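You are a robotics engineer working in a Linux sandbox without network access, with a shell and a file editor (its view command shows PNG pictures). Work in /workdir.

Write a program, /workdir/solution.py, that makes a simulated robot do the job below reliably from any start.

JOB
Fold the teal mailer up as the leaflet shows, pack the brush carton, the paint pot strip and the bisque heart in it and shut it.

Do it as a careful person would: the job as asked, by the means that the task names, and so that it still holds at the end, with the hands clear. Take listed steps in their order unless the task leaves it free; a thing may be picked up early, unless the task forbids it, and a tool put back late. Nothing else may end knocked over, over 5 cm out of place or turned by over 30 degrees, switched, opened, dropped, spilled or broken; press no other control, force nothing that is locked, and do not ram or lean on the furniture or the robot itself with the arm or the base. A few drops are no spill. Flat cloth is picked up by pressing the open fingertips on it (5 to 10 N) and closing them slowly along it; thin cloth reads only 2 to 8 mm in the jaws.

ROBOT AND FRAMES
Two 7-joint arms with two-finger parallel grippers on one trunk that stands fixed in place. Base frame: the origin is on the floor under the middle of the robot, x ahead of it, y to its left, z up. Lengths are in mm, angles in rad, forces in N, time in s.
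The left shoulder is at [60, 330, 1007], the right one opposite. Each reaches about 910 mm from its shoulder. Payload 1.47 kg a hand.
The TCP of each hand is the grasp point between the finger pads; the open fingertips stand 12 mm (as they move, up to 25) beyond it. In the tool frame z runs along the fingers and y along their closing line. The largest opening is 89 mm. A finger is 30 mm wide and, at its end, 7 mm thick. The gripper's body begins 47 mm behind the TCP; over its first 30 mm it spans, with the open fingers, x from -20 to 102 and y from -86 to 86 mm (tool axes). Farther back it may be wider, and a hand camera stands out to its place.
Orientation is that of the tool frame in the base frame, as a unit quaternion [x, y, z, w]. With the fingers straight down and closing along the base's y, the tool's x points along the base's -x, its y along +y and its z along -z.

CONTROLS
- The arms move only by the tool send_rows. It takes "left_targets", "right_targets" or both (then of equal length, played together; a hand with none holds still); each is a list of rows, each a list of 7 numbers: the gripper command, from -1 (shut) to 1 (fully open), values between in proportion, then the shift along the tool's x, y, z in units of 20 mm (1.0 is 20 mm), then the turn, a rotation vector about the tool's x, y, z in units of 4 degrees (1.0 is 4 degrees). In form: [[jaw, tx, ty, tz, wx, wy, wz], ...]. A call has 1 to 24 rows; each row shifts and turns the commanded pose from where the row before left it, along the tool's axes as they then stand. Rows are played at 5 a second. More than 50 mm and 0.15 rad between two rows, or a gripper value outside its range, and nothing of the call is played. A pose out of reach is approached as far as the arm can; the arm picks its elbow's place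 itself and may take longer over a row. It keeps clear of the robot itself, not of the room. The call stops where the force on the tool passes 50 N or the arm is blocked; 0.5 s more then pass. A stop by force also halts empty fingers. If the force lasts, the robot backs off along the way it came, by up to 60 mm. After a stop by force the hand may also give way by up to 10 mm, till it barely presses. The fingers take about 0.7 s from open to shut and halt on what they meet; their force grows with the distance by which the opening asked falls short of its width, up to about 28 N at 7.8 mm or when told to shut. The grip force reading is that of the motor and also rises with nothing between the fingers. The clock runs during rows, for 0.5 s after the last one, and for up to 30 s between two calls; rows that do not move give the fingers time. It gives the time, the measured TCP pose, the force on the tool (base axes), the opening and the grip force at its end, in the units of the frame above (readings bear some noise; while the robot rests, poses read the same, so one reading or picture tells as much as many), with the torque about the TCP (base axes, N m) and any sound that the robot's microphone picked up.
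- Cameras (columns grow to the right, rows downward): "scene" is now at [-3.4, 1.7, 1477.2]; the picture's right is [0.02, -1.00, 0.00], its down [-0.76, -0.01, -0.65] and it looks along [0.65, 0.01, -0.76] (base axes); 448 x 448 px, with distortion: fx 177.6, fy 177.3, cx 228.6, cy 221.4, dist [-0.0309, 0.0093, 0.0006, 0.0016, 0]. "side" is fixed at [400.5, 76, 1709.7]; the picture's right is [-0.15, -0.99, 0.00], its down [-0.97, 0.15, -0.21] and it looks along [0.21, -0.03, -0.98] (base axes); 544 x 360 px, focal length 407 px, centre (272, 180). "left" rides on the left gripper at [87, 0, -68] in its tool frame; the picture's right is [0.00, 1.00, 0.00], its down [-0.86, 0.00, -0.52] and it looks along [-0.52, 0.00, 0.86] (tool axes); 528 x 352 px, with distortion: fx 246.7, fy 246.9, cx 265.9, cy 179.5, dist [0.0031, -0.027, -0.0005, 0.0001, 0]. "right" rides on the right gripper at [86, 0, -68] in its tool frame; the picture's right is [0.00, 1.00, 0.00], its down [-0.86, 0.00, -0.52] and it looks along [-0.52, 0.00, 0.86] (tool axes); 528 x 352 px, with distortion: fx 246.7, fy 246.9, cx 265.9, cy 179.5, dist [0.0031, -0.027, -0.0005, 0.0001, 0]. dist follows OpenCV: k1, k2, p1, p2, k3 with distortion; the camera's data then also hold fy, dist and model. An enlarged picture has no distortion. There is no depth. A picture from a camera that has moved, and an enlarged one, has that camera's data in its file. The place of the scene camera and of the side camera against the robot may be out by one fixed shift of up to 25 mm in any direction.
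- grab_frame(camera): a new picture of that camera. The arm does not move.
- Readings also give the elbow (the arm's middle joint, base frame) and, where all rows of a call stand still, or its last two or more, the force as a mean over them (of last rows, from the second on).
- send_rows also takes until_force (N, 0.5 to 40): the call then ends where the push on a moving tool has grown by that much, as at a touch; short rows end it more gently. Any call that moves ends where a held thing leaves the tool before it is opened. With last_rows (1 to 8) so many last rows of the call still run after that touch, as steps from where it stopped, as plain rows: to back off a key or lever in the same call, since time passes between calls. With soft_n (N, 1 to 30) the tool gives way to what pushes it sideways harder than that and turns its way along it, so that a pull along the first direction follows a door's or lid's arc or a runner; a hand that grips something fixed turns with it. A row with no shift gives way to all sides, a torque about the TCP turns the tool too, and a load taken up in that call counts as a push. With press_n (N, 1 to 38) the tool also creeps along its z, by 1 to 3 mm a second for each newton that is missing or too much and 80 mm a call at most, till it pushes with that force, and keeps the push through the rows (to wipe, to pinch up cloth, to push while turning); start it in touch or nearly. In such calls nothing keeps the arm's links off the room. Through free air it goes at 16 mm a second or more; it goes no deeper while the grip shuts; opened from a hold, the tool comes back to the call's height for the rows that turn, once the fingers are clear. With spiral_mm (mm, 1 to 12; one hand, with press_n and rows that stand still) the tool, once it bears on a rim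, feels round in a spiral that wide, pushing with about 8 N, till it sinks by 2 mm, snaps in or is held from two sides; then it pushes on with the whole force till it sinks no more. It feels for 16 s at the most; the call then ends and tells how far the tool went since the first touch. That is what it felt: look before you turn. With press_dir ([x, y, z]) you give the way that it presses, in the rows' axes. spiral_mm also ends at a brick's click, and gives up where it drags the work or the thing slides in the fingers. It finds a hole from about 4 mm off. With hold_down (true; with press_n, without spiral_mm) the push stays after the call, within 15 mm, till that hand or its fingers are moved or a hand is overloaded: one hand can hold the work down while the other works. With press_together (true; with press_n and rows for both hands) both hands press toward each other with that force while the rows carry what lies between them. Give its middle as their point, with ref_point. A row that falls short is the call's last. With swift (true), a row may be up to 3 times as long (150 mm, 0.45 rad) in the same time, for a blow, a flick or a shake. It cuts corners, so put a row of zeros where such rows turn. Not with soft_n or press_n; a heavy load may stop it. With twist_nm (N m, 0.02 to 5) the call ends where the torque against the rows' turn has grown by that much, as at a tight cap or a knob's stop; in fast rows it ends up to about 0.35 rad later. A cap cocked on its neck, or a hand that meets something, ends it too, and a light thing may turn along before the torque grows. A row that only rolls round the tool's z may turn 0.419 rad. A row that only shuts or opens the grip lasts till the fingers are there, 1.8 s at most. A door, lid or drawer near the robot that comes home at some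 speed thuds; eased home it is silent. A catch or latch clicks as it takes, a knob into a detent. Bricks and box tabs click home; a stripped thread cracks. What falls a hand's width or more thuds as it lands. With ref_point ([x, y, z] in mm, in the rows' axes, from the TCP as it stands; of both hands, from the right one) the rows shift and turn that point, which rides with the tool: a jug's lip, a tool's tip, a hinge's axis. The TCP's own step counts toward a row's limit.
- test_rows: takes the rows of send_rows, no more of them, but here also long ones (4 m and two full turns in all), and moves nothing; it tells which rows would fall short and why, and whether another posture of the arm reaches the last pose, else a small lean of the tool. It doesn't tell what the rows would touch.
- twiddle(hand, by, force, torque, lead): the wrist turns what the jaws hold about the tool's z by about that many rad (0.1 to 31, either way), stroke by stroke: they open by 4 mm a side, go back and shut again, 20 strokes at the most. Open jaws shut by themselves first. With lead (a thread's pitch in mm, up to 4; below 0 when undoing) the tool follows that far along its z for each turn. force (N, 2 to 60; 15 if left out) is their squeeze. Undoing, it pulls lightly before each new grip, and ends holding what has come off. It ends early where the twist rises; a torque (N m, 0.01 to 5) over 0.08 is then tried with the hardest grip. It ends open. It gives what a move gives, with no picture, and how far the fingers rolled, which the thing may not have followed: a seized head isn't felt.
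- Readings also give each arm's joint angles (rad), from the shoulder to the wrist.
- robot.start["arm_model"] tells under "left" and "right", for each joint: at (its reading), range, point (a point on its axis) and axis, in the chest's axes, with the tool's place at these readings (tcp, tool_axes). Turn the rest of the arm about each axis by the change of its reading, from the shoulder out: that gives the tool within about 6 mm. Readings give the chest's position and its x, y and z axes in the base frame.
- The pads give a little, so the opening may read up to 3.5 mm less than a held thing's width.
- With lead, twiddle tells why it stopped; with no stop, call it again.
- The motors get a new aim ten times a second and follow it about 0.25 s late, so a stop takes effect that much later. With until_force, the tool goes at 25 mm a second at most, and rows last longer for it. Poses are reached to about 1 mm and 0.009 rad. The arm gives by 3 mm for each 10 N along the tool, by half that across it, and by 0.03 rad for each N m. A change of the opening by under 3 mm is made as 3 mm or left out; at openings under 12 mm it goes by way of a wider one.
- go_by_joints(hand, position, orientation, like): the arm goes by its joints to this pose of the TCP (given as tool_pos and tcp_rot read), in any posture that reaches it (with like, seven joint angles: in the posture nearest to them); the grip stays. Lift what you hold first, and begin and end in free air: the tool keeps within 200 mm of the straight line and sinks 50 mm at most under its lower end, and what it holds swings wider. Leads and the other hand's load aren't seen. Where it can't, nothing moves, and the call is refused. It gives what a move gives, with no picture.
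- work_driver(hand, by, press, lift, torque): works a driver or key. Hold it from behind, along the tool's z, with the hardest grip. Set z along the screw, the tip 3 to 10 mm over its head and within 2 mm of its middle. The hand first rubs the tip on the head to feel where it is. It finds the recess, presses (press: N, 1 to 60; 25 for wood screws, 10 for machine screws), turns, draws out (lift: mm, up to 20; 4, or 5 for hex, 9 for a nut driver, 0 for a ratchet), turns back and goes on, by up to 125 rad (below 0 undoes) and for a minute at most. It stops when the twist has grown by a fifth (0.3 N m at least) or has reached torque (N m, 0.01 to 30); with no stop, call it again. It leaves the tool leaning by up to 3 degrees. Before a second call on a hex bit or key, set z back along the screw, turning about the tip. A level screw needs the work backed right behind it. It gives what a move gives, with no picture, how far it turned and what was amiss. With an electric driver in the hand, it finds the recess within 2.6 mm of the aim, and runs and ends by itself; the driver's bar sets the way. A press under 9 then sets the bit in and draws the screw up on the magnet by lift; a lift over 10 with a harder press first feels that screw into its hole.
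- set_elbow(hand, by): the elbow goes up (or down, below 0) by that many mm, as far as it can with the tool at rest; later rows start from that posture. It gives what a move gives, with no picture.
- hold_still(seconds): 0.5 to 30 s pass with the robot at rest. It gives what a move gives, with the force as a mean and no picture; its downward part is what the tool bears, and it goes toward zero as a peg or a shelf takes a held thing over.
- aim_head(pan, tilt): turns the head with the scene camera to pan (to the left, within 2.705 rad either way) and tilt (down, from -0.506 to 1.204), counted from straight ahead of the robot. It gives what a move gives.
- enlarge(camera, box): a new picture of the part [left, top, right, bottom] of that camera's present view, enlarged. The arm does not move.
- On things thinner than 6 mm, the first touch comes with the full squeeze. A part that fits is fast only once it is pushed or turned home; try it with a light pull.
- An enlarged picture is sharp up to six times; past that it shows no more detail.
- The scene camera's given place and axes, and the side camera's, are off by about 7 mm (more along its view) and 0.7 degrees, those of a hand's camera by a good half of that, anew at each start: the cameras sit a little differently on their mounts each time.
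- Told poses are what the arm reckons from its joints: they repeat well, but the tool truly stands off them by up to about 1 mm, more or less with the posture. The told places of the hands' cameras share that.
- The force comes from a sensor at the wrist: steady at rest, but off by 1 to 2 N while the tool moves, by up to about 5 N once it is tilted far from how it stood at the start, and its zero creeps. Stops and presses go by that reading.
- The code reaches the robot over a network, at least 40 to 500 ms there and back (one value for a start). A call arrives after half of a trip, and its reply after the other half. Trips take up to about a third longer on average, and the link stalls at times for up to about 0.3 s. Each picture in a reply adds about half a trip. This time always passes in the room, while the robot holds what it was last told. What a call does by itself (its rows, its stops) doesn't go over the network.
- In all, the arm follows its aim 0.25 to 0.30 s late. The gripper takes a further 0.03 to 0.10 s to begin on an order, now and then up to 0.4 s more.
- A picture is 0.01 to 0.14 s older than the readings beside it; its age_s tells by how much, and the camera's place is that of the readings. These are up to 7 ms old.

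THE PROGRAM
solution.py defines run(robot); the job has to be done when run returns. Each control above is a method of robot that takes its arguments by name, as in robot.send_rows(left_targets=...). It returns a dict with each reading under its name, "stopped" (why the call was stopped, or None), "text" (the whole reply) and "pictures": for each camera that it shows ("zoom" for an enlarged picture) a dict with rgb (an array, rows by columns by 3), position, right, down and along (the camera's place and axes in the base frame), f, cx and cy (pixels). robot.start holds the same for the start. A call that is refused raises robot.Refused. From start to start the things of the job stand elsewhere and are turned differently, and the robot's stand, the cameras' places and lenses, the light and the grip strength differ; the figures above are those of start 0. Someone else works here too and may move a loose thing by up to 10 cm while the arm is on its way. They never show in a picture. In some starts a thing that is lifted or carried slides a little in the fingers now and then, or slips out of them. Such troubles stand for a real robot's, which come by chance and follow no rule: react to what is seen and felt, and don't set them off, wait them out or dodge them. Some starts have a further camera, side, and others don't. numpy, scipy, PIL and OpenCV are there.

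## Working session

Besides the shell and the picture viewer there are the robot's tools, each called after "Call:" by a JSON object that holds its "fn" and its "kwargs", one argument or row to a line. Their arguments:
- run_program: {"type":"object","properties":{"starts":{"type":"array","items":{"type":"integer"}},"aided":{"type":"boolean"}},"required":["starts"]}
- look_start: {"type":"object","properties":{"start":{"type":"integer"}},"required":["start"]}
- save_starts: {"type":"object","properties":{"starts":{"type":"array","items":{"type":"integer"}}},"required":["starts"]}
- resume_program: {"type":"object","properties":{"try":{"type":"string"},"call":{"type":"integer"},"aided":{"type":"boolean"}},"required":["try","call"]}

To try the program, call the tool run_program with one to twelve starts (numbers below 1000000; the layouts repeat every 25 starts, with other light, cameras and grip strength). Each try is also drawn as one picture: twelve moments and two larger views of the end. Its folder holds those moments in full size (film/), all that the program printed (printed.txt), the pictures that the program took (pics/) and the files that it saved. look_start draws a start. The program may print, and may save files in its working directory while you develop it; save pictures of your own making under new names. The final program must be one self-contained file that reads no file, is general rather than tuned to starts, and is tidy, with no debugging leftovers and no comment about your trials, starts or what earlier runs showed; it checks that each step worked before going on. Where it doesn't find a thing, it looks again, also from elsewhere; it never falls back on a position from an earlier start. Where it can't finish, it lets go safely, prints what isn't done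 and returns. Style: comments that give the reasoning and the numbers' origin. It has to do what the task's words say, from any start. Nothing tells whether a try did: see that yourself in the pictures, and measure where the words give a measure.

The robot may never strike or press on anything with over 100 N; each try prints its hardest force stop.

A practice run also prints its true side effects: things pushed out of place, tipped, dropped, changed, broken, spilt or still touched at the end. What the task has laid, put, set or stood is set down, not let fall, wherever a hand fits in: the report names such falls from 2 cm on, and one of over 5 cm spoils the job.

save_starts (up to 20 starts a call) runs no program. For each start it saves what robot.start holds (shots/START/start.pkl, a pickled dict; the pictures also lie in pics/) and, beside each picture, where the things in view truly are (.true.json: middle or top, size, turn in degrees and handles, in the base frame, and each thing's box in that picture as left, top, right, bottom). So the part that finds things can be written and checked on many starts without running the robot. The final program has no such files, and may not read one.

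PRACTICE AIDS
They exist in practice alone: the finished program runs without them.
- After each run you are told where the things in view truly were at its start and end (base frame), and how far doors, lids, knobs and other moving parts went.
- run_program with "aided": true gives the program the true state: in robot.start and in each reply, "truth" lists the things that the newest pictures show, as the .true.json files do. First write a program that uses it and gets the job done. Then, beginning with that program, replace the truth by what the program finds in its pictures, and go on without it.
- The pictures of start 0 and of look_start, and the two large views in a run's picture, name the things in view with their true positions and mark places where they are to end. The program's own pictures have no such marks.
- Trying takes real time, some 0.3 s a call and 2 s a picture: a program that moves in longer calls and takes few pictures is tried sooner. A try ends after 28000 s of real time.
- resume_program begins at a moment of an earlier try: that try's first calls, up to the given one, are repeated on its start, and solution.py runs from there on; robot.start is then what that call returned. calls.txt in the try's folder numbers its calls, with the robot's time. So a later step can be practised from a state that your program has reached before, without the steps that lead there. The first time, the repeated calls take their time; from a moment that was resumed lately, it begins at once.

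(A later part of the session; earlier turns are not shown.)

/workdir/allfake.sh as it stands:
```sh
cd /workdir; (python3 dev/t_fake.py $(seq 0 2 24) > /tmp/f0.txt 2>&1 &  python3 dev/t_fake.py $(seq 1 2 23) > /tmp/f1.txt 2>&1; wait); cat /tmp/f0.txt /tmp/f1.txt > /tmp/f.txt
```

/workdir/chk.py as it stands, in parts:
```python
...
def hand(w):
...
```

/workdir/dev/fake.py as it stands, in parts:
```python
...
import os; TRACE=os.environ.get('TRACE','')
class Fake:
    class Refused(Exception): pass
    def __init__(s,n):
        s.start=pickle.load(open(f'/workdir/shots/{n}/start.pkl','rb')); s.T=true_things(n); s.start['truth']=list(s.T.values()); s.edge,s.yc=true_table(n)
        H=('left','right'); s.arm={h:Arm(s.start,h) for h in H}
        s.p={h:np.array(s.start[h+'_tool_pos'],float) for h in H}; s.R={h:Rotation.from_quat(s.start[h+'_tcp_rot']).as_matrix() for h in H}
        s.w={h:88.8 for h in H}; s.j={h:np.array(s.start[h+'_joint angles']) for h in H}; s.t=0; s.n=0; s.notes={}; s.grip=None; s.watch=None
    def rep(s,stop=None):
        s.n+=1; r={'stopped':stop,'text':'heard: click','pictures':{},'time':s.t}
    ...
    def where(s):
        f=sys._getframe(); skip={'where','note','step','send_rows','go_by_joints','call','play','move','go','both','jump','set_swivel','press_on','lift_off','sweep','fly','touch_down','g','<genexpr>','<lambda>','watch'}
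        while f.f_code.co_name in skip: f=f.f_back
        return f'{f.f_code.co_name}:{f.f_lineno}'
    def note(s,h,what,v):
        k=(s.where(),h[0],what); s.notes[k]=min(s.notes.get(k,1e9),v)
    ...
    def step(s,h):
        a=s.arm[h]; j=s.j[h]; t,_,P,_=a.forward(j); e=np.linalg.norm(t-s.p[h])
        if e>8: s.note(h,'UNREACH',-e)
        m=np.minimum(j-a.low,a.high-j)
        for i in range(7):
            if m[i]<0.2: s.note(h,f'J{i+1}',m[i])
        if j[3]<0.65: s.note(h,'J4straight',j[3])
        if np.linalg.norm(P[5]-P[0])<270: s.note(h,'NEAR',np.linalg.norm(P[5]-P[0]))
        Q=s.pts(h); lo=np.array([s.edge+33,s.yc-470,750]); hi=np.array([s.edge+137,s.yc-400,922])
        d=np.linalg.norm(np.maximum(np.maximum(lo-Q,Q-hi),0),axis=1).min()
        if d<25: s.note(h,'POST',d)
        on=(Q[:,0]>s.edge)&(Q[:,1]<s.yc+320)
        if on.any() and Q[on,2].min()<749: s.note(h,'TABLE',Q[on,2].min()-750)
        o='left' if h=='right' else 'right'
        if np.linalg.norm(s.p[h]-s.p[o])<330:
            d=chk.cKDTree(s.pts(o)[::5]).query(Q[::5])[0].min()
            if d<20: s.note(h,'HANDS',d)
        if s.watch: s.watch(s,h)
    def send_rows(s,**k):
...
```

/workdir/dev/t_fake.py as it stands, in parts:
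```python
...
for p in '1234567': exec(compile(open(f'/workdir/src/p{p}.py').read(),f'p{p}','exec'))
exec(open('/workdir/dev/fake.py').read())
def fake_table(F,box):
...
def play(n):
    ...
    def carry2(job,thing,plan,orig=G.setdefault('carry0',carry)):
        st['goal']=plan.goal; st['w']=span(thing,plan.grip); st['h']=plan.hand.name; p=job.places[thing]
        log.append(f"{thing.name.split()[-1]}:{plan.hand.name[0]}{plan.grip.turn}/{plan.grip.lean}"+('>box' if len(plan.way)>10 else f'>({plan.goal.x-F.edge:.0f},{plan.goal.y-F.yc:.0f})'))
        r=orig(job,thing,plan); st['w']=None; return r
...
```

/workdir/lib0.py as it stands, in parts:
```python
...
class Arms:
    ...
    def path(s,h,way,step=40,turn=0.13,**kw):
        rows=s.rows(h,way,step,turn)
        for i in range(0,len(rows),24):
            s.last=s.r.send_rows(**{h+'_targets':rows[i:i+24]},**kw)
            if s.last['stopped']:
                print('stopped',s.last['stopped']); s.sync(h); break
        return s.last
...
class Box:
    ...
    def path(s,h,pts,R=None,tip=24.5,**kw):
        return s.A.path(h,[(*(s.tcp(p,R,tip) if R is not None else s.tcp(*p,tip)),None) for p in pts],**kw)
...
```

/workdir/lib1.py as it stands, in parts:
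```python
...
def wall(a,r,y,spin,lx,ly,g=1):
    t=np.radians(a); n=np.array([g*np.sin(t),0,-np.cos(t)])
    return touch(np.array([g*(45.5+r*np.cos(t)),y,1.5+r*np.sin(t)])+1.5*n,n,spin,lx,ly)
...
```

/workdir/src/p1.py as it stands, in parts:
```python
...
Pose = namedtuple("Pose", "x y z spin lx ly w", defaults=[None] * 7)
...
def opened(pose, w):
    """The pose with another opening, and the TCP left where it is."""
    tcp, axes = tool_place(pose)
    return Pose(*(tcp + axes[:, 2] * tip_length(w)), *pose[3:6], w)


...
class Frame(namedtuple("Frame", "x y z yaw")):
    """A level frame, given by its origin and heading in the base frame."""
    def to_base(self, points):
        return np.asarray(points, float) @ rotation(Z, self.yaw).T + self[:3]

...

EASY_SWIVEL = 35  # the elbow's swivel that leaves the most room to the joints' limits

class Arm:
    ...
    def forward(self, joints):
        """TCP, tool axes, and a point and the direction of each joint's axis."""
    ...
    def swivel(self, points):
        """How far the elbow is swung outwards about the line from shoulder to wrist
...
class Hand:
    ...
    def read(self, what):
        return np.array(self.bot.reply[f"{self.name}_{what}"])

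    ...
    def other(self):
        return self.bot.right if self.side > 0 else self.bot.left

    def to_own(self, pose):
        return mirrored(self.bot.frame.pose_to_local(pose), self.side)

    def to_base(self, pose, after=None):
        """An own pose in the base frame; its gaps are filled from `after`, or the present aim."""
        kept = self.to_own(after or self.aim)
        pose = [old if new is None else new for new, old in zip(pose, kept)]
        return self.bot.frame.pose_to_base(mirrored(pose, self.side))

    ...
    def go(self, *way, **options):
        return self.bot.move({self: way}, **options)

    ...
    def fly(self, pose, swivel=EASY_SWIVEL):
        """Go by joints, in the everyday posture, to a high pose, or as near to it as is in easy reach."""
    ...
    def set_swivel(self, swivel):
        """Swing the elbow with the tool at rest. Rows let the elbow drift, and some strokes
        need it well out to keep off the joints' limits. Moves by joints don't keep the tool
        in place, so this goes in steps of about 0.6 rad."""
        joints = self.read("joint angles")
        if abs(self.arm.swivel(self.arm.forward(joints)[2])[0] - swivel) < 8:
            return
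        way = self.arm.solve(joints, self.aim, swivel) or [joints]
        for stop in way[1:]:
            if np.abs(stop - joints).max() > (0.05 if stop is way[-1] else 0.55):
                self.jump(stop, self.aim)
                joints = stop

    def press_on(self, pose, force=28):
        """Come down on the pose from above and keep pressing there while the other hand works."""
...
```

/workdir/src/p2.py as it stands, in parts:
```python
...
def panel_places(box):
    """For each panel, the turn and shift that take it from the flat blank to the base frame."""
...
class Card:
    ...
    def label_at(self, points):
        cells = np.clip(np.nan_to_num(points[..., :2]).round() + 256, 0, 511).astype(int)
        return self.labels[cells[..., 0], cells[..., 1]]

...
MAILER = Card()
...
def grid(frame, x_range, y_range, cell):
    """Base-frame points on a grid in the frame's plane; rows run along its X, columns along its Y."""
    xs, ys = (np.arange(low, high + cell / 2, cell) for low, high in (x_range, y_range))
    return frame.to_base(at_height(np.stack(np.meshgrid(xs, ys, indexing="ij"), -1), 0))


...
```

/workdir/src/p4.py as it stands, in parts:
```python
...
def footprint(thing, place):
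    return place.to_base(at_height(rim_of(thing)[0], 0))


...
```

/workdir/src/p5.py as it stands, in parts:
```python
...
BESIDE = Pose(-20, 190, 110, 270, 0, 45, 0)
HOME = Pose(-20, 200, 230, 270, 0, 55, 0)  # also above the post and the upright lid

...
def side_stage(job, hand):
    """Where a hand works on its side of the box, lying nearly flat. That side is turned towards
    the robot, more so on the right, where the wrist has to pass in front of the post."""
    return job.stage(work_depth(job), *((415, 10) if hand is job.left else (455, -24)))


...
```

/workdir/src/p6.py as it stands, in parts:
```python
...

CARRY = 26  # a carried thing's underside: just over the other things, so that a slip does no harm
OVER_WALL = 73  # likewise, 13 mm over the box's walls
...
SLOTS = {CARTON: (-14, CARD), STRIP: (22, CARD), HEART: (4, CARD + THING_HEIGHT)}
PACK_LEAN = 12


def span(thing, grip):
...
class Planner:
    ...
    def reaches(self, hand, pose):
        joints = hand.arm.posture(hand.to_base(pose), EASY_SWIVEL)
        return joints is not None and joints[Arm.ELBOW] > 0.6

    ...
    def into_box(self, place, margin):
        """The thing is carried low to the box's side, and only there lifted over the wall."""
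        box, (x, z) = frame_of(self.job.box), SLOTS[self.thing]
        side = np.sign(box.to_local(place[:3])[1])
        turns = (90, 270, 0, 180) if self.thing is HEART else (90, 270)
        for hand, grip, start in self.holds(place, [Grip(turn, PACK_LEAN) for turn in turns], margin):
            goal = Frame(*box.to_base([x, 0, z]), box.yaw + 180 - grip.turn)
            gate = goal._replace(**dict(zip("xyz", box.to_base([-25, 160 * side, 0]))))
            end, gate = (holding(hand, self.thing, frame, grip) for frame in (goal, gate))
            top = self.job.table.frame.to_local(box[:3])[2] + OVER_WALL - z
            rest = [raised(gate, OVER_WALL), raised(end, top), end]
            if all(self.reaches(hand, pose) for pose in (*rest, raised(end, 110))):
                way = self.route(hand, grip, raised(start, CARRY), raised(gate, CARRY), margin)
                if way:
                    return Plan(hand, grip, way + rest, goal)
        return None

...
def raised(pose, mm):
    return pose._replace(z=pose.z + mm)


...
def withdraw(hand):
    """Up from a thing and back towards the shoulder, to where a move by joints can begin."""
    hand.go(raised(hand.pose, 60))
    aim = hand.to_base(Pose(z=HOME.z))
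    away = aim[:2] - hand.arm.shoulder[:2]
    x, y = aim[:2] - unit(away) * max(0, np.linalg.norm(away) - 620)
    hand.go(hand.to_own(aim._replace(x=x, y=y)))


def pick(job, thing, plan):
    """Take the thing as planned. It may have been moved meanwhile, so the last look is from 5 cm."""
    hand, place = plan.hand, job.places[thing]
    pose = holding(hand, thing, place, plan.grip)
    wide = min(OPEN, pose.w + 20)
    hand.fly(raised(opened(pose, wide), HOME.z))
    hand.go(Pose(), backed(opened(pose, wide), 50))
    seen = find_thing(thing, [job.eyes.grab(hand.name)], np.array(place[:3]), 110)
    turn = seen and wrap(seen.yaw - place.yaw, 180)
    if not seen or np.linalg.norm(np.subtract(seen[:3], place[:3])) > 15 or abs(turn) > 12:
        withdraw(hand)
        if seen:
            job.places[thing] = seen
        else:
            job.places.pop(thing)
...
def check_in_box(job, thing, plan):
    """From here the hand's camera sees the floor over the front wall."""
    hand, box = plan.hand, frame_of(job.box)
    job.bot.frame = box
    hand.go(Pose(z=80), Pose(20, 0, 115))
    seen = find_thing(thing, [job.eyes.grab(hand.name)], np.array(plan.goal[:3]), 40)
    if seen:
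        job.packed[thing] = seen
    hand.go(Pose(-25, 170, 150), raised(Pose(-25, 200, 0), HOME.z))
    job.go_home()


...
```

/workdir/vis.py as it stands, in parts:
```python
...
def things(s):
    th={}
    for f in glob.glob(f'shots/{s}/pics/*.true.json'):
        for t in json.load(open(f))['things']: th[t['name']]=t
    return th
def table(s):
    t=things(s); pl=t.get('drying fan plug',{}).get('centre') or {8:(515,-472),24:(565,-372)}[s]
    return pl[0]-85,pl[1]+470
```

```bash
cd /workdir; python3 - <<'E'
def edit(f,*pairs):
    s=open(f).read()
    for a,b in pairs:
        assert s.count(a)==1,(a,s.count(a)); s=s.replace(a,b)
    open(f,'w').write(s)
import pickle
open('dev/ed.py','w').write('''def edit(f,*pairs):
    f='/workdir/'+(f'src/{f}.py' if len(f)==2 else f); s=open(f).read()
    for a,b in pairs:
        assert s.count(a)==1,(a,s.count(a)); s=s.replace(a,b)
    open(f,'w').write(s)
''')
E
python3 - <<'E'
import sys; sys.path.insert(0,'/workdir/dev')
from ed import edit
edit('p1',('''        if abs(self.arm.swivel(self.arm.forward(joints)[2])[0] - swivel) < 8:
            return
''','''        if abs(self.arm.swivel(self.arm.forward(joints)[2])[0] - swivel) < 8:
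            return
        if joints[1] < 0:  # the shoulder has tipped over; righting it swings the tool, so that is done high up
            pose = self.pose
            self.go(Pose(z=FLY_HEIGHT))
            self.fly(Pose(), max(swivel, 15))
            self.go(pose)
            joints = self.read("joint angles")
'''),
("EASY_SWIVEL = 35 ","FLY_HEIGHT = 250  # for moves by joints: 50 mm over the upright lid and the socket post\nEASY_SWIVEL = 35 "))
edit('p5',("HOME = Pose(-20, 200, 230, 270, 0, 55, 0)  # also above the post and the upright lid","HOME = Pose(-20, 200, FLY_HEIGHT, 270, 0, 55, 0)"),
("((415, 10) if hand is job.left else (455, -24))","((415, 20) if hand is job.left else (455, -24))"))
edit('p6',('''    """Up from a thing and back towards the shoulder, to where a move by joints can begin."""
    hand.go(raised(hand.pose, 60))
''','''    """From over a thing, up and back towards the shoulder, to where a move by joints can begin."""
'''),
("hand.go(Pose(z=80), Pose(20, 0, 115))","hand.go(Pose(z=80), OVER_BOX)"),
("hand.go(Pose(-25, 170, 150), raised(Pose(-25, 200, 0), HOME.z))","hand.go(Pose(-25, 120, 130, 220), Pose(-25, 200, HOME.z, 270))"),
("(*rest, raised(end, 110))","(*rest, in_view)"),
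("            if all(self.reaches(hand, pose) for pose in (*rest","            in_view = Pose(*hand.to_own(Pose(*box.to_base(np.multiply(OVER_BOX[:3], (1, hand.side, 1))), *end[3:]))[:3], *end[3:])\n            if all(self.reaches(hand, pose) for pose in (*rest"),
("PACK_LEAN = 12\n","PACK_LEAN = 12\nOVER_BOX = Pose(15, 20, 90)  # from here the hand's camera sees the floor over the front wall\n"),
('''    """From here the hand's camera sees the floor over the front wall."""
''',''),
("    hand.fly(raised(opened(pose, wide), HOME.z))\n","    hand.other.fly(AWAY)\n    hand.fly(opened(pose, wide)._replace(z=FLY_HEIGHT))\n"),
("CARRY = 26 ","AWAY = Pose(400, 430, FLY_HEIGHT, 270, 0, 20, 0)  # the idle hand, in the table's frame\nCARRY = 26 "))
edit('dev/fake.py',("        if s.watch: s.watch(s,h)","""        job=getattr(s,'job',None)
        if job:
            fn=s.where().split(':')[0]; Qs=Q[::3]
            if any(f.function in('jump','pick','withdraw','carry','check_in_box','rest') for f in inspect.stack(0)):
                turns,shifts=panel_places(job.box); card=(turns[PAN]@FLATP[...,None])[...,0]+shifts[PAN]
                d=cKDTree(card).query(Qs)[0].min()
                if d<12 and fn not in('carry','set_down') or d<4: s.note(h,'BOX',d)
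            for th,pl in job.places.items():
                if fn in('pick','withdraw') and th is s.thing: continue
                low=Qs[Qs[:,2]<790]
                if len(low):
                    d=cKDTree(np.vstack([footprint(th,pl)+z*Z for z in(2,9,16)])).query(low)[0].min()
                    if d<12: s.note(h,'ITEM'+th.name[0:2],d)
            d=(s.edge+400-Q[:,0])[(Q[:,1]>s.yc-240)&(Q[:,1]<s.yc+120)&(Q[:,2]<1000)]
            if len(d) and d.min()<15: s.note(h,'LEAF',d.min())"""),
("class Fake:","FLATP=grid(Frame(0,0,1.5,0),(-104,240),(-204,204),5).reshape(-1,3); PAN=MAILER.label_at(FLATP); FLATP=FLATP[PAN>=0]; PAN=PAN[PAN>=0]\nclass Fake:\n    thing=None"))
edit('dev/t_fake.py',("st['goal']=plan.goal;","F.thing=thing; st['goal']=plan.goal;"))
E
python3 - <<'E'
import sys; sys.path.insert(0,'/workdir')
from vis import things,table
T=things(3); print(table(3))
for k,t in T.items(): print(k,t['centre'],t['yaw'])
E
TRACE=l python3 dev/t_fake.py 8 2>&1 | grep "shut_lid\|cpu" | cut -c1-200
```

```text
(430.0, 148.0)
teal mailer [505.0, 60.0, 751.0] -92.0
brush carton [744.0, -162.0, 758.0] -123.0
shut_lid:93            l [-1.27  0.71  1.67  1.94 -0.54  1.24  2.1 ] sw 46 [540. 245. 981.]
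shut_lid:93            l [-0.93  0.54  1.48  2.17 -0.66  0.9   2.45] sw 33 [499. 115. 894.]
shut_lid:97            l [-0.61  0.58  1.11  2.18 -0.9   0.75  2.64] sw 30 [508. 113. 809.]
shut_lid:122           l [-0.32  0.7   1.11  1.38 -0.62  1.43  2.31] sw 39 [605.  84. 984.]
shut_lid:123           l [-0.32  0.79  1.04  1.53 -0.7   1.24  2.37] sw 39 [609.  84. 892.]
shut_lid:124           l [-0.11  1.01  0.99  1.05 -0.5   1.8   2.26] sw 46 [564.  86. 898.]
shut_lid:128           l [-0.07  1.03  0.97  0.97 -0.53  1.8   2.23] sw 47 [582.  85. 898.]
shut_lid:128           l [-0.33  0.78  1.07  1.53 -0.62  1.34  2.35] sw 40 [576.  85. 893.]
shut_lid:128           l [-0.48  0.61  1.11  1.88 -0.76  0.96  2.49] sw 32 [571.  85. 884.]
shut_lid:128           l [-0.51  0.48  1.06  2.07 -0.97  0.69  2.7 ] sw 24 [568.  85. 874.]
shut_lid:128           l [-0.45  0.41  0.96  2.16 -1.2   0.54  2.93] sw 19 [565.  86. 864.]
shut_lid:128           l [-0.43  0.45  0.94  2.15 -1.21  0.55  2.94] sw 21 [564.  86. 851.]
shut_lid:128           l [-0.45  0.62  1.03  1.96 -0.87  0.83  2.58] sw 30 [568.  85. 847.]
shut_lid:129           l [-0.41  0.72  1.05  1.79 -0.72  1.06  2.45] sw 36 [561.  86. 848.]
shut_lid:130           l [-0.34  0.83  1.04  1.62 -0.58  1.32  2.36] sw 40 [540.  86. 844.]
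shut_lid:131           l [-0.34  0.84  1.03  1.63 -0.59  1.3   2.37] sw 40 [539.  86. 834.]
shut_lid:133           l [-0.36  0.78  1.09  1.57 -0.54  1.41  2.35] sw 40 [539.  86. 890.]
shut_lid:135           l [-1.28  1.46  1.71  1.86 -0.86  1.32 -0.49] sw 89 [577. 284. 919.]
shut_lid:135           l [-1.31  1.64  1.76  1.86 -0.9   1.38 -1.06] sw 100 [571. 293. 917.]
8 E430 yc-2 t=641 cpu=12 strip:l0/0>(342,266) carton:r90/12>box strip:l270/12>box heart:r0/12>box 
      carry:219 l:J4straight=0.62 | set_front_wall:273 l:TABLE=-2 | pick:170 r:LEAF=4 | pick:185 r:LEAF=2 | pick:186 r:LEAF=1 | pick:191 r:LEAF=1 | carry:213 r:LEAF=1 | carry:214 l:BOX=1 | shut_lid:92Traceback (most recent call last):
  File "<stdin>", line 4, in <module>
KeyError: 'centre'
```

```bash
cd /workdir; python3 - <<'E'
import sys; sys.path.insert(0,'/workdir')
from vis import things,table
for n in range(25):
    T=things(n); e,yc=table(n); print(n,e,yc,*[f"{k.split()[-1]}({T[k]['centre'][0]-e:.0f},{T[k]['centre'][1]-yc:.0f},{T[k]['yaw']:.0f})" for k in('teal mailer','brush carton','paint pot strip','bisque heart') if k in T])
print({k:v for k,v in things(3).items() if 'mailer' not in k})
E
```

```text
0 480.0 98.0 mailer(148,-19,-111) carton(40,-257,-104) strip(284,214,158) heart(219,-253,151)
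1 430.0 -2.0 mailer(141,-34,-96) carton(248,-208,-17) strip(360,178,-44) heart(87,-320,77)
2 480.0 98.0 mailer(112,-34,-75) carton(310,-354,-161) strip(261,260,46) heart(67,-248,60)
3 430.0 148.0 mailer(75,-88,-92) carton(314,-310,-123) strip(121,209,63) heart(112,-346,140)
4 430.0 98.0 mailer(134,-42,-118) carton(186,-270,162) strip(87,214,26) heart(303,-292,-64)
5 430.0 -2.0 mailer(74,-96,-97) carton(277,-279,-156) strip(195,94,0) heart(174,-333,-160)
6 430.0 98.0 mailer(146,15,-125) carton(326,-324,111) strip(103,219,97) heart(221,-229,-107)
7 480.0 98.0 mailer(121,-75,-60) carton(262,-321,166) strip(232,212,18) heart(309,-157,121)
8 430 -2 mailer(108,-18,-105) carton(319,-220,16) strip(78,273,-48) heart(152,-315,61)
9 430.0 -2.0 mailer(170,-54,-103) carton(207,-305,-94) strip(267,217,162) heart(302,-371,-79)
10 430.0 -2.0 mailer(146,-80,-56) carton(206,-355,86) strip(134,134,-167) heart(331,-285,155)
11 430.0 48.0 mailer(136,11,-98) carton(169,-254,-70) strip(321,187,-87) heart(77,-316,36)
12 430.0 48.0 mailer(147,8,-93) carton(308,-225,134) strip(287,188,-71) heart(215,-329,4)
13 430.0 48.0 mailer(134,-55,-112) carton(265,-331,51) strip(119,212,172) heart(149,-284,-124)
14 430.0 48.0 mailer(171,-15,-65) carton(271,-330,-93) strip(203,249,5) heart(143,-247,149)
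15 430.0 98.0 mailer(175,13,-78) carton(164,-300,-14) strip(71,240,-97) heart(342,-281,-36)
16 430.0 148.0 mailer(129,-86,-66) carton(339,-223,-33) strip(342,229,-123) heart(81,-267,33)
17 430.0 98.0 mailer(107,-18,-122) carton(271,-297,163) strip(104,184,57) heart(71,-303,-78)
18 430.0 -52.0 mailer(162,-66,-110) carton(287,-304,10) strip(259,272,-102) heart(192,-276,-72)
19 480.0 -2.0 mailer(109,-38,-91) carton(195,-281,-85) strip(97,244,51) heart(351,-278,168)
20 480.0 98.0 mailer(107,-11,-124) carton(269,-332,-76) strip(325,237,-12) heart(150,-280,-172)
21 430.0 48.0 mailer(148,-31,-121) carton(346,-309,115) strip(336,230,-118) heart(151,-223,150)
22 430.0 148.0 mailer(171,59,156) carton(291,-233,-24) strip(138,257,-124) heart(108,-308,169)
23 430.0 -2.0 mailer(149,-6,-92) carton(278,-320,-90) strip(234,230,-42) heart(118,-322,37)
24 480 98 mailer(105,2,-111) carton(168,-218,-10) strip(354,133,-161) heart(80,-292,-167)
{'brush carton': {'name': 'brush carton', 'centre': [744.0, -162.0, 758.0], 'size': [85.0, 28.0, 16.0], 'yaw': -123.0, 'tilt': 0, 'foot_top_z': [750.0, 766.0], 'box': [56, 253, 105, 281]}, 'paint pot strip': {'name': 'paint pot strip', 'centre': [551.0, 357.0, 758.0], 'size': [76.0, 24.0, 16.0], 'yaw': 63.0, 'tilt': 0, 'foot_top_z': [750.0, 766.0], 'box': [325, 178, 368, 206]}, 'bisque heart': {'name': 'bisque heart', 'centre': [542.0, -198.0, 758.0], 'size': [49.0, 45.0, 16.0], 'yaw': 140.0, 'tilt': 0, 'foot_top_z': [750.0, 766.0], 'box': [-1, 169, 34, 197]}, 'drying fan plug': {'name': 'drying fan plug', 'centre': [515.0, -322.0, 865.0], 'size': [36.0, 40.0, 43.0], 'yaw': 0.0, 'tilt': 90, 'foot_top_z': [845.0, 885.0]}}
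```

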